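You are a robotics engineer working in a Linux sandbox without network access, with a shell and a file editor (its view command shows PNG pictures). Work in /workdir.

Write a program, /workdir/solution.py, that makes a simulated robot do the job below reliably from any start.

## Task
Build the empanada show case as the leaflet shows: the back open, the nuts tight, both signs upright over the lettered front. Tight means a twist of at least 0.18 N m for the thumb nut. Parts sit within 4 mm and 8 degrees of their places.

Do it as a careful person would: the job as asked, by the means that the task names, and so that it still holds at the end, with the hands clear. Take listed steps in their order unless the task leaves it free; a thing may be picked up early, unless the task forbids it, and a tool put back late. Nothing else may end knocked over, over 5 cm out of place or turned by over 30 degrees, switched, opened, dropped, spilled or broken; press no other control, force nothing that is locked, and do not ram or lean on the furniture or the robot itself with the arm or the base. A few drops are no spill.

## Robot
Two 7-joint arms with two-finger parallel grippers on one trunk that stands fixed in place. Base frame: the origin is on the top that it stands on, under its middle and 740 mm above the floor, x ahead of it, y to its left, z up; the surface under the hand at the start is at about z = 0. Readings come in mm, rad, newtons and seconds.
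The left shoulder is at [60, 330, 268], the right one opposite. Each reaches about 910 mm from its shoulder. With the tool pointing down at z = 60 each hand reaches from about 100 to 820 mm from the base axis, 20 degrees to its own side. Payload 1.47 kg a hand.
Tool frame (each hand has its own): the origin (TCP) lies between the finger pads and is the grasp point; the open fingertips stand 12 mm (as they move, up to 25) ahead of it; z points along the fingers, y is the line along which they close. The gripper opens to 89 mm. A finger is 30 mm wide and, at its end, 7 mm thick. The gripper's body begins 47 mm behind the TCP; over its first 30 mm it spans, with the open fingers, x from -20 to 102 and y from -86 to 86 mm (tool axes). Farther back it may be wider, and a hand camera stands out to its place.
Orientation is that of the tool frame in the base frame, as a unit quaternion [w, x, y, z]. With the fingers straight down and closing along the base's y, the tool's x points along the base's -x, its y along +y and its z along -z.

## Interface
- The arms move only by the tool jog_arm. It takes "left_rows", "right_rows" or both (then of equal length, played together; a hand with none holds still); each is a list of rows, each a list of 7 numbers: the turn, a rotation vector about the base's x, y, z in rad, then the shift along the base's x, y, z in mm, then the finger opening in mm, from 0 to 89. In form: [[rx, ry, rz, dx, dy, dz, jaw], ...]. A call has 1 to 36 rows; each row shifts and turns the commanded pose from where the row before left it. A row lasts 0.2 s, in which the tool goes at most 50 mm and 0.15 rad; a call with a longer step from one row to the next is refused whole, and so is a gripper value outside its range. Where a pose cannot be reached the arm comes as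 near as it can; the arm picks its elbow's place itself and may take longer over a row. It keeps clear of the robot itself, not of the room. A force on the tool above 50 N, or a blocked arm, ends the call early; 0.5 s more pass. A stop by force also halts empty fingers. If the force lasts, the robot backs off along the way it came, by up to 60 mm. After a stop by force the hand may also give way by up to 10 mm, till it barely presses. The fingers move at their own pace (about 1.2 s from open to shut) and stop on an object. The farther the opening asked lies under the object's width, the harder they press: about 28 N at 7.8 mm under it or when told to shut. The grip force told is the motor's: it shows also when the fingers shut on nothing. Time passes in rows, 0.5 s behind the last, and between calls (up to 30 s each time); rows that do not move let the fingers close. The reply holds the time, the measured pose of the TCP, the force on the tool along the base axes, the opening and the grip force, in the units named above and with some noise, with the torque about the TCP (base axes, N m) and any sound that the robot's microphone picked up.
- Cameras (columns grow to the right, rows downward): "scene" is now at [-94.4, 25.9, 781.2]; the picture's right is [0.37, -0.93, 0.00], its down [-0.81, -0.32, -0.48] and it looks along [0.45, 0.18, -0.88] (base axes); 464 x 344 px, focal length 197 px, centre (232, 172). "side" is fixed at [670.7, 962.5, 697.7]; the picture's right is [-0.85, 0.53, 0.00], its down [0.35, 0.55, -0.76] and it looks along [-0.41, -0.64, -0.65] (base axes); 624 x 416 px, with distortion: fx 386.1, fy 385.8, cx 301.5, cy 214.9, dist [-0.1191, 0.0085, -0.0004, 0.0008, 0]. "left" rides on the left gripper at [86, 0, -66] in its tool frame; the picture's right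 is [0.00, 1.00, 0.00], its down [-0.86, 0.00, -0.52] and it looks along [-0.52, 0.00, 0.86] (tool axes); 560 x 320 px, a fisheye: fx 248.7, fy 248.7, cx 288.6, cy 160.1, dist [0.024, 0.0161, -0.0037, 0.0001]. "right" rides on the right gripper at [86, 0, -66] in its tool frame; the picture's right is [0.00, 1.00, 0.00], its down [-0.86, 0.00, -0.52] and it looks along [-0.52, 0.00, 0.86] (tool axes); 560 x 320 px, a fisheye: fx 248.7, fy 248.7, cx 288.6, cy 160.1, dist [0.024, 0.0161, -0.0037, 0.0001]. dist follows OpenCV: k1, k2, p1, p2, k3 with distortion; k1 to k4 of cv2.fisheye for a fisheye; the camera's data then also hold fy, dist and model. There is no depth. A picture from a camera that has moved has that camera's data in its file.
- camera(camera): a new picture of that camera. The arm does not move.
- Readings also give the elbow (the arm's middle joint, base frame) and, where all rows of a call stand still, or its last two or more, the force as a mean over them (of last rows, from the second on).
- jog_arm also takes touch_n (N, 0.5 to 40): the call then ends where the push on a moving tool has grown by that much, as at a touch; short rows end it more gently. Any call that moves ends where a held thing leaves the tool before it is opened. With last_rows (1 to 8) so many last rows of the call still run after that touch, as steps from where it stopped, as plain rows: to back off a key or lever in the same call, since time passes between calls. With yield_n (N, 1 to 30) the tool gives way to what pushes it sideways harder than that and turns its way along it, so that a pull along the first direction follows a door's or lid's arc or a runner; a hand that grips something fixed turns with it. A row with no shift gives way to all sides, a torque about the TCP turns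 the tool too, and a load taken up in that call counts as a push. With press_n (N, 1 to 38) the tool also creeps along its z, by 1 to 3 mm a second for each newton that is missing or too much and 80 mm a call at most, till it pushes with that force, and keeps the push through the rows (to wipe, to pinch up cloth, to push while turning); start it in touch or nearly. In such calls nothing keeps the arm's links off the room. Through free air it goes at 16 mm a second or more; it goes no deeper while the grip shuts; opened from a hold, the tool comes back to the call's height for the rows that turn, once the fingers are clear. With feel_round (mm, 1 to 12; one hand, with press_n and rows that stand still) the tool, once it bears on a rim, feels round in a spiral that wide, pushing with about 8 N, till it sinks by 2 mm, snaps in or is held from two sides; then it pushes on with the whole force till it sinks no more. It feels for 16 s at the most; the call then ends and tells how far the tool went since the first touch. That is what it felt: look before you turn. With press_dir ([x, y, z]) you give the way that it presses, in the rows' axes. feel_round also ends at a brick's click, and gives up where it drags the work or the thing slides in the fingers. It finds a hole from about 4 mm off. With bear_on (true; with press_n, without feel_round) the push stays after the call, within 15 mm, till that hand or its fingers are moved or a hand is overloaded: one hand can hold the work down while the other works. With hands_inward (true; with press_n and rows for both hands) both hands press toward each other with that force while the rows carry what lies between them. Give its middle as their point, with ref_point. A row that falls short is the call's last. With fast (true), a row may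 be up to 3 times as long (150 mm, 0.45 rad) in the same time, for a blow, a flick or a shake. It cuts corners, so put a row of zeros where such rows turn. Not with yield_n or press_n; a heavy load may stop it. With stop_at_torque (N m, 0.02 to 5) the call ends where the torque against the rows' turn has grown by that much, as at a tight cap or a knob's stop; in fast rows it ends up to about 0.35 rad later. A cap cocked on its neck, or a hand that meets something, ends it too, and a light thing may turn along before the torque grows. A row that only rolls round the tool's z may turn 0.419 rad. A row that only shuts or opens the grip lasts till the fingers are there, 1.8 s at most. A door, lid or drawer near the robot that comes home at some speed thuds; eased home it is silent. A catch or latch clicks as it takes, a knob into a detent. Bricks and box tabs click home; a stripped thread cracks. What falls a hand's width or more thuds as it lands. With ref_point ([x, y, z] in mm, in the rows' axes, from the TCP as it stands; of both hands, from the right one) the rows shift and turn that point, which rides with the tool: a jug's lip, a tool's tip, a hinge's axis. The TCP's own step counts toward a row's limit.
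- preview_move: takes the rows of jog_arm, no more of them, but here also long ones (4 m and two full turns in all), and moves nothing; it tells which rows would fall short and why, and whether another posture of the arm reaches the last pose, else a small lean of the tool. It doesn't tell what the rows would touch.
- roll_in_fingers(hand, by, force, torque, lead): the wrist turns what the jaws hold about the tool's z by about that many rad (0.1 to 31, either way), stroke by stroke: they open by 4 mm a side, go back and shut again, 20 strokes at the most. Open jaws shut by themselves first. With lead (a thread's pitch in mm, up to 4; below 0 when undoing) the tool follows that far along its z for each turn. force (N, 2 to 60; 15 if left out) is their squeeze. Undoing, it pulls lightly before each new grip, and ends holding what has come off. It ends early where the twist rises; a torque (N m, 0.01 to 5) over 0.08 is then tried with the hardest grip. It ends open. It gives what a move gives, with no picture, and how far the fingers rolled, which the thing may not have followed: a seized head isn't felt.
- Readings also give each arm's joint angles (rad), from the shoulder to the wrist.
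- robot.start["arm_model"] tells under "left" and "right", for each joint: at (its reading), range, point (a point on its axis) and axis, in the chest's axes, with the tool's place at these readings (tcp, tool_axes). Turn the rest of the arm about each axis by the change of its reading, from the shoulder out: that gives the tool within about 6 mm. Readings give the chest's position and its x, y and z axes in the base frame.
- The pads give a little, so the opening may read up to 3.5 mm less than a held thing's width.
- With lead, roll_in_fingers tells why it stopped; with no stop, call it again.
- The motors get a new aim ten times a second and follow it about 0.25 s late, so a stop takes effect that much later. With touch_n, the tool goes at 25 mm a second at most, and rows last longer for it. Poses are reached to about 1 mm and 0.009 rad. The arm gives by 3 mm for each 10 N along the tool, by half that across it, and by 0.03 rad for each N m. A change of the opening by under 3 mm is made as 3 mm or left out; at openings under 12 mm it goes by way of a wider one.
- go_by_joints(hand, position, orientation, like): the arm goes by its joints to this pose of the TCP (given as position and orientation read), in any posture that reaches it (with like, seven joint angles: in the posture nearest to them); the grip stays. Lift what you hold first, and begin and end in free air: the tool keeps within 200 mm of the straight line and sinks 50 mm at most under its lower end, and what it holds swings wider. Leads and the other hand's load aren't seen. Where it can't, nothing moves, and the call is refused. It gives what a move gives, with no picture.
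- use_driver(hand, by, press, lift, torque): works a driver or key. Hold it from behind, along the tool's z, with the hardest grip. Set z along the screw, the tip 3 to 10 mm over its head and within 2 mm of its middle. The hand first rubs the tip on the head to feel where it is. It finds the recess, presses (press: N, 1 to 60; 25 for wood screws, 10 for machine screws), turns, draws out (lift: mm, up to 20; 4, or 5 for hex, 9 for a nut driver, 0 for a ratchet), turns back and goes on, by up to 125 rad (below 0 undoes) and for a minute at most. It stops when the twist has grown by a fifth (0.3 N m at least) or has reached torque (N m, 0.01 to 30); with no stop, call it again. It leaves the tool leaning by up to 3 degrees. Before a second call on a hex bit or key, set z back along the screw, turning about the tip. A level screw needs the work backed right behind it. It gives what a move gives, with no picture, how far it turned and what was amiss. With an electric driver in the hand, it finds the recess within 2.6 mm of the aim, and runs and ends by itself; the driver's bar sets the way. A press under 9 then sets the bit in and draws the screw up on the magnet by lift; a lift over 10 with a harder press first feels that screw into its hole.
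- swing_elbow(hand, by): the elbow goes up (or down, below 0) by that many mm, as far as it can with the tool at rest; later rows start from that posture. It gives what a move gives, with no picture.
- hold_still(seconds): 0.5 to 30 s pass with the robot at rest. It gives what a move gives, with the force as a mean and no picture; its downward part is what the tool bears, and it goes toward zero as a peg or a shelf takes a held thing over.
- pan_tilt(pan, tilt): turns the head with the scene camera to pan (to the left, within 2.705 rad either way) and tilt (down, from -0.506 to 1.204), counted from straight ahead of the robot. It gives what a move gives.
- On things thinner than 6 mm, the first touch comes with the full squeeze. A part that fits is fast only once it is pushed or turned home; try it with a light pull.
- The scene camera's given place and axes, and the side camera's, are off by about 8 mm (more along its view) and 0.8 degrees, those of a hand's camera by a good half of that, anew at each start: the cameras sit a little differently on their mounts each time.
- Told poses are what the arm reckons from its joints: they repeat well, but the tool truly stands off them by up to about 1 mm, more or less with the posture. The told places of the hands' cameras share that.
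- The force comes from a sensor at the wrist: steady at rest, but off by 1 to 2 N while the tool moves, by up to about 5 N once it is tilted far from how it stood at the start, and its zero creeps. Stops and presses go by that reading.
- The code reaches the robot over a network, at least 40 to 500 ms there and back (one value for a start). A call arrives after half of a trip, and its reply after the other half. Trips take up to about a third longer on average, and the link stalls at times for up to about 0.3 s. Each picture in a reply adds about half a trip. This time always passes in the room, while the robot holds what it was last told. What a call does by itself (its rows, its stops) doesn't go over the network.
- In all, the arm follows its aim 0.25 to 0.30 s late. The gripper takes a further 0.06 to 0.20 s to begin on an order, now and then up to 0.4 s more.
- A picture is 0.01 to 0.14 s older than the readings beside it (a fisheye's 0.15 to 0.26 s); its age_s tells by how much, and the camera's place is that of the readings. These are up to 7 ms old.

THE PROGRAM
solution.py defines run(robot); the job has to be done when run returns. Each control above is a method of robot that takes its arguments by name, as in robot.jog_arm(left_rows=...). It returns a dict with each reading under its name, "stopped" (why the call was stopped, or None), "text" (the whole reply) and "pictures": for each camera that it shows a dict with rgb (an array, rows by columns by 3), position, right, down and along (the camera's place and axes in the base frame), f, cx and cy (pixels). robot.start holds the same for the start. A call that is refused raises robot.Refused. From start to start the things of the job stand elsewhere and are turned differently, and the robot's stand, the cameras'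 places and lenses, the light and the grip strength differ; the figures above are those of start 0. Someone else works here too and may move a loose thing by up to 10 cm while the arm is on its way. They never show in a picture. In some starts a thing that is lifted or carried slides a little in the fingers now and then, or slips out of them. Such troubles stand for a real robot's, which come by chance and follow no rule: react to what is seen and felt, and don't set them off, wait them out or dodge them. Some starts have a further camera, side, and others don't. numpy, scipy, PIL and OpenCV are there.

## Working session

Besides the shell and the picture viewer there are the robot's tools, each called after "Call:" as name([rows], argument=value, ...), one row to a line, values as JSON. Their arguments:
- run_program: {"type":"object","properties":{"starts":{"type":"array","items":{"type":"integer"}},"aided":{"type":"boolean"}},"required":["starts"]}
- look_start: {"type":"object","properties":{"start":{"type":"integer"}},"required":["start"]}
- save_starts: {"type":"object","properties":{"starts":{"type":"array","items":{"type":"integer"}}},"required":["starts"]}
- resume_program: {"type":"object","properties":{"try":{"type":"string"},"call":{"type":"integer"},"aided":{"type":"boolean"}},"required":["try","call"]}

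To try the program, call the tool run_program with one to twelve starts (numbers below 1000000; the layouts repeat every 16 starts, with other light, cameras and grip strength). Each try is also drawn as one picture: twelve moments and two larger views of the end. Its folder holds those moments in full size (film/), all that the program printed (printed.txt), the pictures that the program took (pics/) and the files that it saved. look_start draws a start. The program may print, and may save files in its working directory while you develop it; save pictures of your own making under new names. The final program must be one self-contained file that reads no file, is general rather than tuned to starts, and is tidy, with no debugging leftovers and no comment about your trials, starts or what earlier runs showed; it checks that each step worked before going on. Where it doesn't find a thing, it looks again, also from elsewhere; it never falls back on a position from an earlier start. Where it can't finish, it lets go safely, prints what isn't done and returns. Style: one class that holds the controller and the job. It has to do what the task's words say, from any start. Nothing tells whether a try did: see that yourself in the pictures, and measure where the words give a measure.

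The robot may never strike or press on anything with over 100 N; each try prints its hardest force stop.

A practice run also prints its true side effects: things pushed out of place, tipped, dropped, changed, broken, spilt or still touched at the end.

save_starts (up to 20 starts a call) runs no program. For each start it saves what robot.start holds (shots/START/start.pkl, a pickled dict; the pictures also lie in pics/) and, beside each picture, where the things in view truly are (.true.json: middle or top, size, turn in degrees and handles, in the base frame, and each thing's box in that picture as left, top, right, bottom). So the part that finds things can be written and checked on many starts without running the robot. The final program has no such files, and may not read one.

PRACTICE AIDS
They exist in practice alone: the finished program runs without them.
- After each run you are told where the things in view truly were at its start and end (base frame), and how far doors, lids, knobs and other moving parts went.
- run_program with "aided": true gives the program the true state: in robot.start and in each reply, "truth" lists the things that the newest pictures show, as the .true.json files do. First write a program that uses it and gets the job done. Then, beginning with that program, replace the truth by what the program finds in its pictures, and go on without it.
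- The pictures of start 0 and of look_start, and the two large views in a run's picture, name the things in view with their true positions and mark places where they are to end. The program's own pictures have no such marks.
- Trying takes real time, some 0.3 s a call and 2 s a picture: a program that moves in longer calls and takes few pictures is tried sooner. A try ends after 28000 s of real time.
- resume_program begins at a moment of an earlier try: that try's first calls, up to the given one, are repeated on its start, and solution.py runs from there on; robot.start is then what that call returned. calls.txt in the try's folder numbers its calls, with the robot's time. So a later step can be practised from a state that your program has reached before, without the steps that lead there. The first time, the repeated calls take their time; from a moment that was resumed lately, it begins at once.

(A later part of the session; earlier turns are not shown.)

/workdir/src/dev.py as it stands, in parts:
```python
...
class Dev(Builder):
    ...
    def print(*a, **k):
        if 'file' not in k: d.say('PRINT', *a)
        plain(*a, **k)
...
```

Call:
run_program(starts=[224,225,226,227,228,229,230,231,232,233], aided=false)

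```text
start 224: the program ran to its end; ended at 1573 s after 892 calls; force stops 0; side effects: none; picture: runs/045_start224/film.png
truly, at the start (base frame, mm): show case base middle [400.0, 195.0, 84.0], turned -93.0 degrees; tea light middle [331.0, 29.0, 8.0], turned -100.0 degrees; tea light middle [449.0, 29.0, 8.0], turned -87.0 degrees; warming tray middle [391.0, -110.0, 10.0], turned -112.0 degrees; slotted post middle [130.0, -38.0, 68.0], turned -79.0 degrees; slotted post middle [141.0, -97.0, 68.0], turned -79.0 degrees; slotted post middle [152.0, -156.0, 68.0], turned -79.0 degrees; slotted post middle [164.0, -215.0, 68.0], turned -79.0 degrees; long pane middle [208.0, 504.0, 67.0], turned -121.0 degrees; short pane middle [146.0, 488.0, 67.0], turned -121.0 degrees; short pane middle [154.0, 589.0, 67.0], turned -121.0 degrees; show case roof middle [456.0, 511.0, 17.0], turned -103.0 degrees; black flavour sign middle [189.0, 78.0, 30.0], turned -63.0 degrees; yellow flavour sign middle [232.0, 100.0, 30.0], turned -63.0 degrees; thumb nut middle [102.0, 246.0, 7.0], turned -112.0 degrees; thumb nut middle [252.0, 221.0, 7.0], turned -89.0 degrees
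truly, at the end (base frame, mm): show case base middle [399.0, 195.0, 84.0], turned -93.0 degrees; tea light middle [400.0, 224.0, 35.0], turned -74.0 degrees; tea light middle [397.0, 169.0, 35.0], turned -45.0 degrees; warming tray middle [398.0, 197.0, 63.0], turned -94.0 degrees; slotted post middle [331.0, 98.0, 87.0], turned -3.0 degrees; slotted post middle [454.0, 90.0, 87.0], turned -96.0 degrees; slotted post middle [466.0, 294.0, 87.0], turned -5.0 degrees; slotted post middle [343.0, 301.0, 87.0], turned -2.0 degrees; long pane middle [338.0, 199.0, 86.0], turned 86.0 degrees; short pane middle [404.0, 298.0, 86.0], turned 177.0 degrees; short pane middle [392.0, 95.0, 86.0], turned 177.0 degrees; show case roof middle [399.0, 195.0, 164.0], turned -94.0 degrees; black flavour sign middle [349.0, 241.0, 177.0], turned -94.0 degrees; yellow flavour sign middle [344.0, 156.0, 177.0], turned -93.0 degrees; thumb nut middle [343.0, 300.0, 161.0], turned 7.0 degrees; thumb nut middle [331.0, 97.0, 161.0], turned -119.0 degrees
tea light: the tea light is not where it was
The show case is built.

start 225: the program ran to its end; ended at 1504 s after 810 calls; force stops 0; side effects: none; picture: runs/045_start225/film.png
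truly, at the start (base frame, mm): show case base middle [408.0, 194.0, 84.0], turned -88.0 degrees; tea light middle [199.0, 137.0, 8.0], turned -112.0 degrees; tea light middle [381.0, 16.0, 8.0], turned -93.0 degrees; warming tray middle [361.0, -121.0, 10.0], turned -92.0 degrees; slotted post middle [89.0, 91.0, 68.0], turned -90.0 degrees; slotted post middle [89.0, 31.0, 68.0], turned -90.0 degrees; slotted post middle [89.0, -29.0, 68.0], turned -90.0 degrees; slotted post middle [89.0, -89.0, 68.0], turned -90.0 degrees; long pane middle [233.0, 557.0, 67.0], turned -69.0 degrees; short pane middle [207.0, 499.0, 67.0], turned -69.0 degrees; short pane middle [133.0, 566.0, 67.0], turned -69.0 degrees; show case roof middle [448.0, 516.0, 17.0], turned -124.0 degrees; black flavour sign middle [192.0, 32.0, 30.0], turned -113.0 degrees; yellow flavour sign middle [237.0, 13.0, 30.0], turned -113.0 degrees; thumb nut middle [205.0, 353.0, 7.0], turned -90.0 degrees; thumb nut middle [160.0, 291.0, 7.0], turned -99.0 degrees
truly, at the end (base frame, mm): show case base middle [408.0, 194.0, 84.0], turned -88.0 degrees; tea light middle [409.0, 166.0, 35.0], turned -65.0 degrees; tea light middle [407.0, 222.0, 35.0], turned -121.0 degrees; warming tray middle [408.0, 194.0, 63.0], turned -88.0 degrees; slotted post middle [349.0, 91.0, 87.0], turned -87.0 degrees; slotted post middle [473.0, 95.0, 87.0], turned 2.0 degrees; slotted post middle [466.0, 298.0, 87.0], turned 0.0 degrees; slotted post middle [342.0, 295.0, 87.0], turned 2.0 degrees; long pane middle [346.0, 192.0, 86.0], turned -88.0 degrees; short pane middle [404.0, 297.0, 86.0], turned -178.0 degrees; short pane middle [410.0, 94.0, 86.0], turned -178.0 degrees; show case roof middle [409.0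, 194.0, 164.0], turned -88.0 degrees; black flavour sign middle [356.0, 234.0, 177.0], turned -88.0 degrees; yellow flavour sign middle [358.0, 151.0, 177.0], turned -88.0 degrees; thumb nut middle [466.0, 298.0, 161.0], turned 112.0 degrees; thumb nut middle [342.0, 294.0, 161.0], turned -66.0 degrees
The show case is built.

start 226: the program ran to its end; ended at 1479 s after 800 calls; force stops 0; side effects: none; picture: runs/045_start226/film.png
truly, at the start (base frame, mm): show case base middle [390.0, 235.0, 84.0], turned -84.0 degrees; tea light middle [250.0, 164.0, 8.0], turned -72.0 degrees; tea light middle [263.0, 29.0, 8.0], turned -104.0 degrees; warming tray middle [375.0, -147.0, 10.0], turned -57.0 degrees; slotted post middle [189.0, -9.0, 68.0], turned -93.0 degrees; slotted post middle [187.0, -69.0, 68.0], turned -93.0 degrees; slotted post middle [184.0, -129.0, 68.0], turned -93.0 degrees; slotted post middle [181.0, -189.0, 68.0], turned -93.0 degrees; long pane middle [241.0, 539.0, 67.0], turned -108.0 degrees; short pane middle [184.0, 510.0, 67.0], turned -108.0 degrees; short pane middle [168.0, 609.0, 67.0], turned -108.0 degrees; show case roof middle [444.0, 520.0, 17.0], turned -97.0 degrees; black flavour sign middle [133.0, 99.0, 30.0], turned -78.0 degrees; yellow flavour sign middle [179.0, 109.0, 30.0], turned -78.0 degrees; thumb nut middle [94.0, 250.0, 7.0], turned -89.0 degrees; thumb nut middle [256.0, 362.0, 7.0], turned -75.0 degrees
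truly, at the end (base frame, mm): show case base middle [390.0, 235.0, 84.0], turned -84.0 degrees; tea light middle [387.0, 263.0, 35.0], turned -21.0 degrees; tea light middle [392.0, 208.0, 35.0], turned -69.0 degrees; warming tray middle [391.0, 235.0, 63.0], turned -84.0 degrees; slotted post middle [339.0, 127.0, 87.0], turned -84.0 degrees; slotted post middle [461.0, 140.0, 87.0], turned -84.0 degrees; slotted post middle [441.0, 342.0, 87.0], turned -86.0 degrees; slotted post middle [318.0, 330.0, 87.0], turned 7.0 degrees; long pane middle [329.0, 228.0, 86.0], turned 96.0 degrees; short pane middle [379.0, 337.0, 86.0], turned -174.0 degrees; short pane middle [400.0, 133.0, 86.0], turned -174.0 degrees; show case roof middle [390.0, 234.0, 164.0], turned -84.0 degrees; black flavour sign middle [334.0, 272.0, 177.0], turned -84.0 degrees; yellow flavour sign middle [342.0, 187.0, 177.0], turned -84.0 degrees; thumb nut middle [442.0, 342.0, 161.0], turned 85.0 degrees; thumb nut middle [339.0, 127.0, 161.0], turned 42.0 degrees
The show case is built.

start 227: the program ran to its end; ended at 1447 s after 801 calls; force stops 0; side effects: none; picture: runs/045_start227/film.png
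truly, at the start (base frame, mm): show case base middle [374.0, 225.0, 84.0], turned -81.0 degrees; tea light middle [297.0, 13.0, 8.0], turned -105.0 degrees; tea light middle [426.0, 59.0, 8.0], turned -94.0 degrees; warming tray middle [394.0, -77.0, 10.0], turned -86.0 degrees; slotted post middle [217.0, -14.0, 68.0], turned -88.0 degrees; slotted post middle [219.0, -74.0, 68.0], turned -88.0 degrees; slotted post middle [220.0, -134.0, 68.0], turned -88.0 degrees; slotted post middle [222.0, -194.0, 68.0], turned -88.0 degrees; long pane middle [221.0, 528.0, 67.0], turned -99.0 degrees; short pane middle [169.0, 490.0, 67.0], turned -99.0 degrees; short pane middle [139.0, 586.0, 67.0], turned -99.0 degrees; show case roof middle [425.0, 509.0, 17.0], turned -105.0 degrees; black flavour sign middle [130.0, 95.0, 30.0], turned -67.0 degrees; yellow flavour sign middle [174.0, 114.0, 30.0], turned -67.0 degrees; thumb nut middle [135.0, 270.0, 7.0], turned -103.0 degrees; thumb nut middle [157.0, 322.0, 7.0], turned -100.0 degrees
truly, at the end (base frame, mm): show case base middle [374.0, 225.0, 84.0], turned -81.0 degrees; tea light middle [379.0, 198.0, 35.0], turned -6.0 degrees; tea light middle [371.0, 254.0, 35.0], turned -100.0 degrees; warming tray middle [374.0, 226.0, 63.0], turned -81.0 degrees; slotted post middle [328.0, 116.0, 87.0], turned -81.0 degrees; slotted post middle [451.0, 135.0, 87.0], turned -81.0 degrees; slotted post middle [420.0, 336.0, 87.0], turned -81.0 degrees; slotted post middle [296.0, 317.0, 87.0], turned 9.0 degrees; long pane middle [313.0, 217.0, 86.0], turned 99.0 degrees; short pane middle [358.0, 327.0, 86.0], turned -171.0 degrees; short pane middle [389.0, 126.0, 86.0], turned 9.0 degrees; show case roof middle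 [372.0, 225.0, 164.0], turned -81.0 degrees; black flavour sign middle [315.0, 258.0, 177.0], turned -81.0 degrees; yellow flavour sign middle [327.0, 175.0, 177.0], turned -81.0 degrees; thumb nut middle [297.0, 317.0, 161.0], turned 28.0 degrees; thumb nut middle [450.0, 134.0, 161.0], turned -103.0 degrees
The show case is built.

start 228: the program ran to its end; ended at 1586 s after 913 calls; force stops 0; side effects: none; picture: runs/045_start228/film.png
truly, at the start (base frame, mm): show case base middle [388.0, 212.0, 84.0], turned -80.0 degrees; tea light middle [274.0, 28.0, 8.0], turned -95.0 degrees; tea light middle [468.0, 32.0, 8.0], turned -98.0 degrees; warming tray middle [364.0, -116.0, 10.0], turned -96.0 degrees; slotted post middle [195.0, -62.0, 68.0], turned -75.0 degrees; slotted post middle [210.0, -120.0, 68.0], turned -75.0 degrees; slotted post middle [225.0, -178.0, 68.0], turned -75.0 degrees; slotted post middle [240.0, -236.0, 68.0], turned -75.0 degrees; long pane middle [195.0, 554.0, 67.0], turned -64.0 degrees; short pane middle [174.0, 494.0, 67.0], turned -64.0 degrees; short pane middle [94.0, 554.0, 67.0], turned -64.0 degrees; show case roof middle [501.0, 510.0, 17.0], turned -119.0 degrees; black flavour sign middle [134.0, 104.0, 30.0], turned -79.0 degrees; yellow flavour sign middle [181.0, 113.0, 30.0], turned -79.0 degrees; thumb nut middle [237.0, 314.0, 7.0], turned -78.0 degrees; thumb nut middle [181.0, 366.0, 7.0], turned -85.0 degrees
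truly, at the end (base frame, mm): show case base middle [388.0, 212.0, 84.0], turned -80.0 degrees; tea light middle [394.0, 184.0, 35.0], turned -85.0 degrees; tea light middle [384.0, 239.0, 35.0], turned -117.0 degrees; warming tray middle [389.0, 213.0, 63.0], turned -80.0 degrees; slotted post middle [345.0, 102.0, 87.0], turned -78.0 degrees; slotted post middle [467.0, 124.0, 87.0], turned -80.0 degrees; slotted post middle [430.0, 323.0, 87.0], turned -80.0 degrees; slotted post middle [309.0, 301.0, 87.0], turned 11.0 degrees; long pane middle [327.0, 201.0, 86.0], turned -80.0 degrees; short pane middle [407.0, 113.0, 86.0], turned 10.0 degrees; show case roof middle [388.0, 213.0, 164.0], turned -80.0 degrees; black flavour sign middle [330.0, 246.0, 177.0], turned -80.0 degrees; yellow flavour sign middle [345.0, 162.0, 177.0], turned -80.0 degrees; thumb nut middle [430.0, 324.0, 161.0], turned 78.0 degrees; thumb nut middle [345.0, 101.0, 161.0], turned -105.0 degrees; thumb nut middle [308.0, 301.0, 161.0], turned 14.0 degrees
tray: the tray left the fingers
nut: the nut is not where it was
The show case is built.

start 229: the program ran to its end; ended at 1728 s after 785 calls; force stops 0; side effects: none; picture: runs/045_start229/film.png
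truly, at the start (base frame, mm): show case base middle [413.0, 204.0, 84.0], turned -93.0 degrees; tea light middle [310.0, -16.0, 8.0], turned -100.0 degrees; tea light middle [425.0, 9.0, 8.0], turned -87.0 degrees; warming tray middle [421.0, -125.0, 10.0], turned -89.0 degrees; slotted post middle [221.0, -33.0, 68.0], turned -106.0 degrees; slotted post middle [204.0, -90.0, 68.0], turned -106.0 degrees; slotted post middle [188.0, -148.0, 68.0], turned -106.0 degrees; slotted post middle [171.0, -206.0, 68.0], turned -106.0 degrees; long pane middle [251.0, 569.0, 67.0], turned -70.0 degrees; short pane middle [224.0, 512.0, 67.0], turned -70.0 degrees; short pane middle [151.0, 581.0, 67.0], turned -70.0 degrees; show case roof middle [449.0, 522.0, 17.0], turned -70.0 degrees; black flavour sign middle [165.0, 70.0, 30.0], turned -105.0 degrees; yellow flavour sign middle [212.0, 57.0, 30.0], turned -105.0 degrees; thumb nut middle [194.0, 358.0, 7.0], turned -111.0 degrees; thumb nut middle [279.0, 335.0, 7.0], turned -103.0 degrees
truly, at the end (base frame, mm): show case base middle [413.0, 204.0, 84.0], turned -93.0 degrees; tea light middle [411.0, 177.0, 35.0], turned -28.0 degrees; tea light middle [414.0, 232.0, 35.0], turned -60.0 degrees; warming tray middle [412.0, 203.0, 63.0], turned -93.0 degrees; slotted post middle [346.0, 106.0, 87.0], turned -90.0 degrees; slotted post middle [469.0, 99.0, 87.0], turned -97.0 degrees; slotted post middle [480.0, 302.0, 87.0], turned -94.0 degrees; slotted post middle [356.0, 309.0, 87.0], turned -93.0 degrees; long pane middle [351.0, 207.0, 86.0], turned -93.0 degrees; short pane middle [417.0, 306.0, 86.0], turned 177.0 degrees; short pane middle [407.0, 104.0, 86.0], turned 177.0 degrees; show case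 roof middle [414.0, 204.0, 164.0], turned -93.0 degrees; black flavour sign middle [363.0, 248.0, 177.0], turned -93.0 degrees; yellow flavour sign middle [360.0, 165.0, 177.0], turned -93.0 degrees; thumb nut middle [357.0, 309.0, 161.0], turned -79.0 degrees; thumb nut middle [469.0, 99.0, 161.0], turned -28.0 degrees
The show case is built.

start 230: the program ran to its end; ended at 1651 s after 809 calls; force stops 0; side effects: none; picture: runs/045_start230/film.png
truly, at the start (base frame, mm): show case base middle [376.0, 225.0, 84.0], turned -81.0 degrees; tea light middle [317.0, 41.0, 8.0], turned -80.0 degrees; tea light middle [443.0, 30.0, 8.0], turned -82.0 degrees; warming tray middle [291.0, -137.0, 10.0], turned -97.0 degrees; slotted post middle [119.0, 18.0, 68.0], turned -93.0 degrees; slotted post middle [116.0, -41.0, 68.0], turned -93.0 degrees; slotted post middle [113.0, -101.0, 68.0], turned -93.0 degrees; slotted post middle [109.0, -161.0, 68.0], turned -93.0 degrees; long pane middle [254.0, 547.0, 67.0], turned -79.0 degrees; short pane middle [218.0, 495.0, 67.0], turned -79.0 degrees; short pane middle [157.0, 575.0, 67.0], turned -79.0 degrees; show case roof middle [423.0, 542.0, 17.0], turned -70.0 degrees; black flavour sign middle [182.0, 61.0, 30.0], turned -84.0 degrees; yellow flavour sign middle [229.0, 66.0, 30.0], turned -84.0 degrees; thumb nut middle [170.0, 375.0, 7.0], turned -75.0 degrees; thumb nut middle [221.0, 300.0, 7.0], turned -99.0 degrees
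truly, at the end (base frame, mm): show case base middle [376.0, 225.0, 84.0], turned -81.0 degrees; tea light middle [372.0, 253.0, 35.0], turned -26.0 degrees; tea light middle [379.0, 198.0, 35.0], turned 1.0 degrees; warming tray middle [375.0, 223.0, 63.0], turned -82.0 degrees; slotted post middle [329.0, 115.0, 87.0], turned -81.0 degrees; slotted post middle [453.0, 133.0, 87.0], turned -81.0 degrees; slotted post middle [421.0, 335.0, 87.0], turned 8.0 degrees; slotted post middle [299.0, 317.0, 87.0], turned 8.0 degrees; long pane middle [314.0, 216.0, 86.0], turned -81.0 degrees; short pane middle [360.0, 326.0, 86.0], turned -171.0 degrees; short pane middle [392.0, 124.0, 86.0], turned 8.0 degrees; show case roof middle [375.0, 225.0, 164.0], turned -81.0 degrees; black flavour sign middle [317.0, 259.0, 177.0], turned -81.0 degrees; yellow flavour sign middle [330.0, 175.0, 177.0], turned -81.0 degrees; thumb nut middle [299.0, 317.0, 161.0], turned 15.0 degrees; thumb nut middle [452.0, 134.0, 161.0], turned 70.0 degrees
The show case is built.

start 231: the program ran to its end; ended at 1749 s after 960 calls; force stops 0; side effects: none; picture: runs/045_start231/film.png
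truly, at the start (base frame, mm): show case base middle [392.0, 220.0, 84.0], turned -80.0 degrees; tea light middle [326.0, -6.0, 8.0], turned -98.0 degrees; tea light middle [420.0, 23.0, 8.0], turned -78.0 degrees; warming tray middle [425.0, -137.0, 10.0], turned -80.0 degrees; slotted post middle [128.0, -20.0, 68.0], turned -93.0 degrees; slotted post middle [125.0, -80.0, 68.0], turned -93.0 degrees; slotted post middle [121.0, -140.0, 68.0], turned -93.0 degrees; slotted post middle [118.0, -200.0, 68.0], turned -93.0 degrees; long pane middle [217.0, 520.0, 67.0], turned -81.0 degrees; short pane middle [179.0, 468.0, 67.0], turned -81.0 degrees; short pane middle [120.0, 550.0, 67.0], turned -81.0 degrees; show case roof middle [471.0, 535.0, 17.0], turned -73.0 degrees; black flavour sign middle [196.0, 71.0, 30.0], turned -87.0 degrees; yellow flavour sign middle [244.0, 74.0, 30.0], turned -87.0 degrees; thumb nut middle [175.0, 358.0, 7.0], turned -86.0 degrees; thumb nut middle [313.0, 387.0, 7.0], turned -122.0 degrees
truly, at the end (base frame, mm): show case base middle [391.0, 220.0, 84.0], turned -81.0 degrees; tea light middle [396.0, 192.0, 35.0], turned -89.0 degrees; tea light middle [386.0, 249.0, 35.0], turned 21.0 degrees; warming tray middle [391.0, 220.0, 63.0], turned -81.0 degrees; slotted post middle [347.0, 110.0, 87.0], turned -75.0 degrees; slotted post middle [469.0, 130.0, 87.0], turned -84.0 degrees; slotted post middle [435.0, 331.0, 87.0], turned -81.0 degrees; slotted post middle [313.0, 311.0, 87.0], turned -81.0 degrees; long pane middle [329.0, 210.0, 86.0], turned -81.0 degrees; short pane middle [374.0, 321.0, 86.0], turned -171.0 degrees; short pane middle [407.0, 121.0, 86.0], turned 9.0 degrees; show case roof middle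 [389.0, 221.0, 164.0], turned -81.0 degrees; black flavour sign middle [332.0, 254.0, 177.0], turned -81.0 degrees; yellow flavour sign middle [345.0, 170.0, 177.0], turned -82.0 degrees; thumb nut middle [435.0, 331.0, 161.0], turned -133.0 degrees; thumb nut middle [346.0, 109.0, 161.0], turned 177.0 degrees
post: the arm could not reach
nut: the nut left the fingers
nut: the nut left the fingers
The show case is built.

start 232: the program ran to its end; ended at 1569 s after 765 calls; force stops 0; side effects: none; picture: runs/045_start232/film.png
truly, at the start (base frame, mm): show case base middle [414.0, 203.0, 84.0], turned -92.0 degrees; tea light middle [299.0, 2.0, 8.0], turned -80.0 degrees; tea light middle [398.0, 35.0, 8.0], turned -62.0 degrees; warming tray middle [385.0, -123.0, 10.0], turned -109.0 degrees; slotted post middle [123.0, -12.0, 68.0], turned -58.0 degrees; slotted post middle [154.0, -63.0, 68.0], turned -58.0 degrees; slotted post middle [186.0, -114.0, 68.0], turned -58.0 degrees; slotted post middle [218.0, -165.0, 68.0], turned -58.0 degrees; long pane middle [254.0, 542.0, 67.0], turned -97.0 degrees; short pane middle [204.0, 502.0, 67.0], turned -97.0 degrees; short pane middle [170.0, 597.0, 67.0], turned -97.0 degrees; show case roof middle [455.0, 498.0, 17.0], turned -91.0 degrees; black flavour sign middle [180.0, 91.0, 30.0], turned -83.0 degrees; yellow flavour sign middle [228.0, 97.0, 30.0], turned -83.0 degrees; thumb nut middle [267.0, 228.0, 7.0], turned -79.0 degrees; thumb nut middle [229.0, 304.0, 7.0], turned -60.0 degrees
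truly, at the end (base frame, mm): show case base middle [413.0, 203.0, 84.0], turned -92.0 degrees; tea light middle [413.0, 174.0, 35.0], turned -53.0 degrees; tea light middle [415.0, 229.0, 35.0], turned -64.0 degrees; warming tray middle [413.0, 202.0, 63.0], turned -92.0 degrees; slotted post middle [347.0, 103.0, 87.0], turned -2.0 degrees; slotted post middle [470.0, 98.0, 87.0], turned -92.0 degrees; slotted post middle [479.0, 302.0, 87.0], turned 87.0 degrees; slotted post middle [355.0, 307.0, 87.0], turned -3.0 degrees; long pane middle [350.0, 205.0, 86.0], turned -92.0 degrees; short pane middle [418.0, 305.0, 86.0], turned 178.0 degrees; short pane middle [408.0, 101.0, 86.0], turned 178.0 degrees; show case roof middle [414.0, 203.0, 164.0], turned -92.0 degrees; black flavour sign middle [363.0, 247.0, 177.0], turned -92.0 degrees; yellow flavour sign middle [360.0, 164.0, 177.0], turned -92.0 degrees; thumb nut middle [471.0, 99.0, 161.0], turned 58.0 degrees; thumb nut middle [356.0, 307.0, 161.0], turned 63.0 degrees
The show case is built.

start 233: the program ran to its end; ended at 1765 s after 933 calls; force stops 0; side effects: none; picture: runs/045_start233/film.png
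truly, at the start (base frame, mm): show case base middle [399.0, 226.0, 84.0], turned -100.0 degrees; tea light middle [288.0, 12.0, 8.0], turned -91.0 degrees; tea light middle [471.0, 15.0, 8.0], turned -75.0 degrees; warming tray middle [416.0, -127.0, 10.0], turned -59.0 degrees; slotted post middle [176.0, -55.0, 68.0], turned -78.0 degrees; slotted post middle [188.0, -114.0, 68.0], turned -78.0 degrees; slotted post middle [200.0, -173.0, 68.0], turned -78.0 degrees; slotted post middle [212.0, -231.0, 68.0], turned -78.0 degrees; long pane middle [234.0, 547.0, 67.0], turned -65.0 degrees; short pane middle [212.0, 487.0, 67.0], turned -65.0 degrees; short pane middle [133.0, 551.0, 67.0], turned -65.0 degrees; show case roof middle [443.0, 542.0, 17.0], turned -96.0 degrees; black flavour sign middle [184.0, 102.0, 30.0], turned -85.0 degrees; yellow flavour sign middle [232.0, 106.0, 30.0], turned -85.0 degrees; thumb nut middle [258.0, 307.0, 7.0], turned -60.0 degrees; thumb nut middle [128.0, 250.0, 7.0], turned -74.0 degrees
truly, at the end (base frame, mm): show case base middle [399.0, 227.0, 84.0], turned -100.0 degrees; tea light middle [396.0, 199.0, 35.0], turned -86.0 degrees; tea light middle [405.0, 253.0, 35.0], turned -9.0 degrees; warming tray middle [401.0, 226.0, 63.0], turned -99.0 degrees; slotted post middle [322.0, 136.0, 87.0], turned -9.0 degrees; slotted post middle [444.0, 115.0, 87.0], turned -100.0 degrees; slotted post middle [476.0, 317.0, 87.0], turned 78.0 degrees; slotted post middle [355.0, 338.0, 87.0], turned -9.0 degrees; long pane middle [338.0, 236.0, 86.0], turned -99.0 degrees; short pane middle [416.0, 328.0, 86.0], turned 171.0 degrees; short pane middle [384.0, 126.0, 86.0], turned -10.0 degrees; show case roof middle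 [401.0, 228.0, 164.0], turned -100.0 degrees; black flavour sign middle [356.0, 278.0, 177.0], turned -100.0 degrees; yellow flavour sign middle [343.0, 195.0, 177.0], turned -100.0 degrees; thumb nut middle [443.0, 116.0, 161.0], turned 39.0 degrees; thumb nut middle [477.0, 317.0, 161.0], turned -152.0 degrees
nut: the nut left the fingers
black sign: the black sign left the fingers
The show case is built.
```

```bash
cd /workdir && ls runs/045_start224 runs/045_start224/film && cat runs/045_start233/printed.txt | head -30 && grep -n "roll_in\|stop_at_torque" runs/045_start233/calls.txt | cut -c1-260 | tail -30; grep -n "def tighten" -A45 solution.py; grep -n "TIGHT" solution.py
```

```text
runs/045_start224:
calls.txt
film
film.png
pics
printed.txt
solution.py

runs/045_start224/film:
00_0s.png
01_48s.png
02_115s.png
03_161s.png
04_252s.png
05_383s.png
06_501s.png
07_693s.png
08_951s.png
09_1180s.png
10_1379s.png
11_1573s.png
nut: the nut left the fingers
black sign: the black sign left the fingers
The show case is built.
45:TIGHT = 0.24  # N m
1690:        firm, turned, torque = False, 0, TIGHT
```

View /workdir/runs/045_start233/film.png

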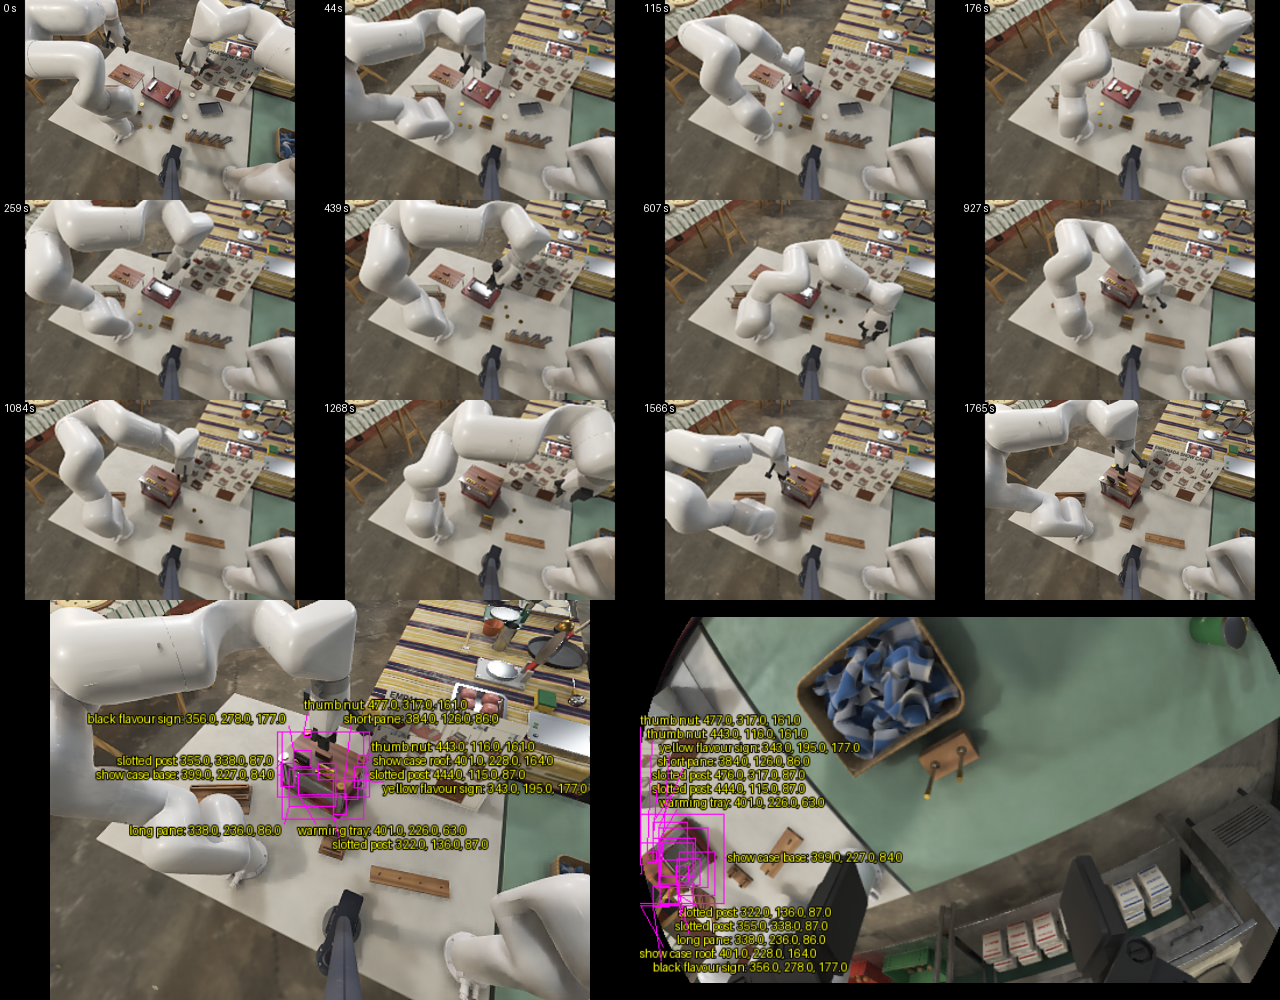

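```bash
cd /workdir && sed -n 1672,1800p solution.py; sed -n 1,5p runs/045_start233/calls.txt | cut -c1-300; tail -5 runs/045_start233/calls.txt | cut -c1-300; ls runs/045_start233/pics | tail -8
```

```text
            self.feel(radius)
        raise Trouble('the nut found no rod')

    def screw(self, place):
        """Runs the nut down with long strokes of the wrist and a light grip, then tightens it slowly with a firm one."""
        nut, self.held = self.held, None
        grasp, width, _ = GRASP['nut']
        bearing, distance, *_ = self.polar(self.aim @ self.hold)
        height = self.tool()[2, 3]
        twists = np.arange(-165, 166, 5)
        fits = [place[1, 3] < 0 or self.upright(bearing, distance, height, t)[:3, 0] @ self.case[:3, 1] < 0.4 for t in twists]
        span = max((list(run) for fit, run in itertools.groupby(zip(twists, fits), key=lambda pair: pair[1]) if fit), key=len)
        first, last = span[-1][0], span[0][0]

        def stroke(start, end, level, step=23):
            count = int(abs(end - start) / step) + 1
            return [self.upright(bearing, distance, level, t) for t in np.linspace(start, end, count + 1)[1:]]

        firm, turned, torque = False, 0, TIGHT
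        while turned < 12 * 360:
            end = max(last, first - 60) if firm else last
            height = max(ROOF_TOP + grasp + 0.5, height - PITCH * (first - end) / 360)
            turned += first - end
            _, _, level, twist = self.polar(pose(z=9) @ self.aim)
            path = [self.aim, self.upright(bearing, distance, level, twist)]  # long rows must roll and do nothing else
            path += stroke(twist, first, level) + [self.upright(bearing, distance, height, first)] * 2
            try:
                self.follow(path, [width + 8] * (len(path) - 1) + [0 if firm else width - 4])
                stopped = not self.follow(stroke(first, end, height, 2.5 if firm else 23), stop_at_torque=torque if firm else 0.1)
            except OutOfReach:
                first, last = first - 10, min(last + 10, first - 70)
                continue
            if not self.gripping():
                raise Trouble('the nut came off its rod')
            if firm and stopped:
                return
            firm, torque = stopped, max(0.2, torque - 0.01 * firm)  # a weak grip may slip short of the whole margin
            if turned > 8 * 360:  # it should be home by now: try it with a light pull
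                self.held = nut
                if not self.touch(pose(z=16) @ self.aim, 4, 1.5):
                    raise Trouble('the nut did not catch its thread')
                self.held = None
        raise Trouble('the nut never came tight')

    def shows(self, kind, place, view, share):
        """Tells whether a view bears out a share of the edges of a part where it belongs."""
        self.track_case([view])
        where, quality = self.fit(kind, self.case @ place, [view], (3, 3, 0, 0, 0, 0 if kind in ROUND else 2))
        return quality > share and apart(where, self.case @ place) < 4

    def in_place(self, kind, place):
        """Checks in a picture, and if in doubt from all round, that a part is where it belongs."""
        if kind in PANES:  # glass shows only from the side
            over = pose(z=CRUISE - DECK) @ self.case @ place
            with suppress(OutOfReach):
                self.go_over([[over @ pose(yaw=turn) @ pose(x=-70) @ DOWN for turn in (90, -90)]], self.jaw)
        return (self.shows(kind, place, self.look(), 0.45)
                or sum(self.shows(kind, place, view, 0.6) for view in self.look_round(self.case @ place)) > 1)

    def clear_hand(self):
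        """Frees the hand after a mishap, setting down what it still holds."""
        if self.held:
            self.rise()
            with suppress(OutOfReach):
                self.set_down()
        if self.held:  # the arm can't sweep out of its posture
            self.rise()
            self.swing(self.upright(30, 380, self.cruise + 50, 0))
            self.set_down()
        self.cruise = CRUISE
        self.grip(self.opening)
        self.rise()

    def attempt(self, kind, place, method):
        if kind != 'nut' or not self.regain(place):
            self.fetch(kind)
        for _ in range(2):
            try:
                method(place)
                break
            except Trouble as trouble:
                if not self.held:
                    raise
                print(f'{kind}: {trouble}')
                self.rise()
                if kind in PANES:  # it may have turned in the fingers
                    self.regrip()
        else:
            raise Trouble(f'the {kind} would not go in')
        self.release()
        self.built.append(Thing(kind, place))
        if not self.in_place(kind, place):
            self.built.pop()
            self.loose.append(Thing(kind, self.case @ place).lose())
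            raise Trouble(f'the {kind} does not show in its place')

    def persist(self, kind, action, *arguments):
        """Tries an action on a kind of thing till it works, taking stock anew after each mishap."""
        self.tried, unsure = [], not self.stock(kind)
        for again in range(8):
            try:
                if again:
                    self.clear_hand()
                if unsure:
                    self.survey(kind)
                return action(*arguments)
            except (Trouble, self.robot.Refused) as trouble:
                print(f'{kind}: {trouble}')
                unsure = not isinstance(trouble, OutOfReach)
        raise Trouble(f'the {kind} is not in place')

    def build_in(self, kind, place, method):
        """One step of the leaflet."""
        self.persist(kind, self.attempt, kind, place, method)

    def steps(self):
        yield from (('tea light', pose(x, 0, DECK), self.set_light) for x in RINGS)
        yield 'tray', pose(z=LEDGE), self.set_tray
        yield from (('post', pose(x, y, DECK), self.set_post) for x, y in RODS)
        yield 'long pane', pose(0, RODS[0][1], DECK), self.set_pane
        yield from (('short pane', pose(x, 0, DECK, yaw=90), self.set_pane) for x in (-RODS[0][0], RODS[0][0]))
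        yield 'roof', pose(z=EAVES), self.set_roof
        yield from (('nut', pose(x, y, ROOF_TOP), self.set_nut) for x, y in RODS)
        yield from ((kind, pose(x, y, ROOF_TOP), self.set_sign) for kind, (x, y) in HOLDERS.items())

    def run(self):
        steps = list(self.steps())
        try:
            self.use('right')
1 4.0 s go_by_joints
2 4.9 s jog_arm
3 9.7 s go_by_joints
4 10.9 s hold_still
5 11.1 s camera
929 1760.4 s jog_arm
930 1761.7 s jog_arm
931 1763.0 s jog_arm
932 1764.2 s hold_still
933 1764.4 s camera
975_left.json
975_left.png
978_left.json
978_left.png
986_left.json
986_left.png
993_left.json
993_left.png
```

```bash
cd /workdir && cat > chk45.py <<'E'
import numpy as np
D={
224:((399,195,-93),dict(tea=[(400,224),(397,169)],tray=[(398,197)],post=[(331,98),(454,90),(466,294),(343,301)],long=[(338,199)],short=[(404,298),(392,95)],roof=[(399,195)],sign=[(349,241),(344,156)],nut=[(343,300),(331,97)])),
225:((408,194,-88),dict(tea=[(409,166),(407,222)],tray=[(408,194)],post=[(349,91),(473,95),(466,298),(342,295)],long=[(346,192)],short=[(404,297),(410,94)],roof=[(409,194)],sign=[(356,234),(358,151)],nut=[(466,298),(342,294)])),
226:((390,235,-84),dict(tea=[(387,263),(392,208)],tray=[(391,235)],post=[(339,127),(461,140),(441,342),(318,330)],long=[(329,228)],short=[(379,337),(400,133)],roof=[(390,234)],sign=[(334,272),(342,187)],nut=[(442,342),(339,127)])),
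227:((374,225,-81),dict(tea=[(379,198),(371,254)],tray=[(374,226)],post=[(328,116),(451,135),(420,336),(296,317)],long=[(313,217)],short=[(358,327),(389,126)],roof=[(372,225)],sign=[(315,258),(327,175)],nut=[(297,317),(450,134)])),
228:((388,212,-80),dict(tea=[(394,184),(384,239)],tray=[(389,213)],post=[(345,102),(467,124),(430,323),(309,301)],long=[(327,201)],short=[(407,113)],roof=[(388,213)],sign=[(330,246),(345,162)],nut=[(430,324),(345,101),(308,301)])),
229:((413,204,-93),dict(tea=[(411,177),(414,232)],tray=[(412,203)],post=[(346,106),(469,99),(480,302),(356,309)],long=[(351,207)],short=[(417,306),(407,104)],roof=[(414,204)],sign=[(363,248),(360,165)],nut=[(357,309),(469,99)])),
230:((376,225,-81),dict(tea=[(372,253),(379,198)],tray=[(375,223)],post=[(329,115),(453,133),(421,335),(299,317)],long=[(314,216)],short=[(360,326),(392,124)],roof=[(375,225)],sign=[(317,259),(330,175)],nut=[(299,317),(452,134)])),
231:((391,220,-81),dict(tea=[(396,192),(386,249)],tray=[(391,220)],post=[(347,110),(469,130),(435,331),(313,311)],long=[(329,210)],short=[(374,321),(407,121)],roof=[(389,221)],sign=[(332,254),(345,170)],nut=[(435,331),(346,109)])),
232:((413,203,-92),dict(tea=[(413,174),(415,229)],tray=[(413,202)],post=[(347,103),(470,98),(479,302),(355,307)],long=[(350,205)],short=[(418,305),(408,101)],roof=[(414,203)],sign=[(363,247),(360,164)],nut=[(471,99),(356,307)])),
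233:((399,227,-100),dict(tea=[(396,199),(405,253)],tray=[(401,226)],post=[(322,136),(444,115),(476,317),(355,338)],long=[(338,236)],short=[(416,328),(384,126)],roof=[(401,228)],sign=[(356,278),(343,195)],nut=[(443,116),(477,317)])),
}
N=dict(tea=(28,0),tray=(0,0),post=(102,62),long=(0,62),short=(102,0),roof=(0,0),sign=(42,52),nut=(102,62))
for s,((x,y,a),d) in D.items():
    c,sn=np.cos(np.radians(a)),np.sin(np.radians(a)); R=np.array([[c,sn],[-sn,c]])
    print(s,{k:round(float(max(np.hypot(*(abs(R@(np.array(p)-(x,y)))-N[k])) for p in v)),1) for k,v in d.items()})
E
python chk45.py
python - <<'E'
import glob,cv2,numpy as np
rows=[]
for s in range(224,234):
    fs=sorted([f for f in glob.glob(f'/workdir/runs/045_start{s}/pics/*.png') if 'left' in f or 'right' in f],key=lambda f:int(f.split('/')[-1].split('_')[0]))
    im=cv2.imread(fs[-1]); cv2.putText(im,str(s),(5,25),0,0.8,(0,255,255),2); rows.append(im)
    print(s,fs[-1])
rows+= [np.zeros_like(rows[0])]*2
cv2.imwrite('/workdir/end45.png',np.vstack([np.hstack(rows[i:i+3]) for i in range(0,12,3)]))
E
```

```text
224 {'tea': 2.0, 'tray': 2.2, 'post': 1.8, 'long': 1.2, 'short': 2.5, 'roof': 0.0, 'sign': 1.4, 'nut': 1.0}
225 {'tea': 0.0, 'tray': 0.0, 'post': 1.3, 'long': 0.2, 'short': 2.5, 'roof': 1.0, 'sign': 1.4, 'nut': 0.5}
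226 {'tea': 1.3, 'tray': 1.0, 'post': 1.3, 'long': 0.8, 'short': 0.9, 'roof': 1.0, 'sign': 1.0, 'nut': 1.4}
227 {'tea': 1.9, 'tray': 1.0, 'post': 1.6, 'long': 1.7, 'short': 2.0, 'roof': 2.0, 'sign': 2.2, 'nut': 1.2}
228 {'tea': 1.2, 'tray': 1.4, 'post': 1.7, 'long': 0.2, 'short': 1.9, 'roof': 1.0, 'sign': 1.7, 'nut': 1.6}
229 {'tea': 1.1, 'tray': 1.4, 'post': 0.7, 'long': 0.3, 'short': 2.0, 'roof': 1.0, 'sign': 1.1, 'nut': 0.6}
230 {'tea': 1.5, 'tray': 2.2, 'post': 1.8, 'long': 1.0, 'short': 0.3, 'roof': 1.0, 'sign': 1.3, 'nut': 1.2}
231 {'tea': 1.5, 'tray': 0.0, 'post': 1.4, 'long': 0.8, 'short': 1.7, 'roof': 2.2, 'sign': 1.3, 'nut': 1.4}
232 {'tea': 2.2, 'tray': 1.0, 'post': 1.7, 'long': 1.1, 'short': 1.4, 'roof': 1.0, 'sign': 1.2, 'nut': 1.4}
233 {'tea': 1.9, 'tray': 2.2, 'post': 2.2, 'long': 1.8, 'short': 2.8, 'roof': 2.2, 'sign': 2.5, 'nut': 0.8}
224 /workdir/runs/045_start224/pics/947_left.png
225 /workdir/runs/045_start225/pics/866_left.png
226 /workdir/runs/045_start226/pics/855_left.png
227 /workdir/runs/045_start227/pics/856_left.png
228 /workdir/runs/045_start228/pics/970_left.png
229 /workdir/runs/045_start229/pics/845_left.png
230 /workdir/runs/045_start230/pics/869_left.png
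231 /workdir/runs/045_start231/pics/1019_left.png
232 /workdir/runs/045_start232/pics/822_left.png
233 /workdir/runs/045_start233/pics/993_left.png
```

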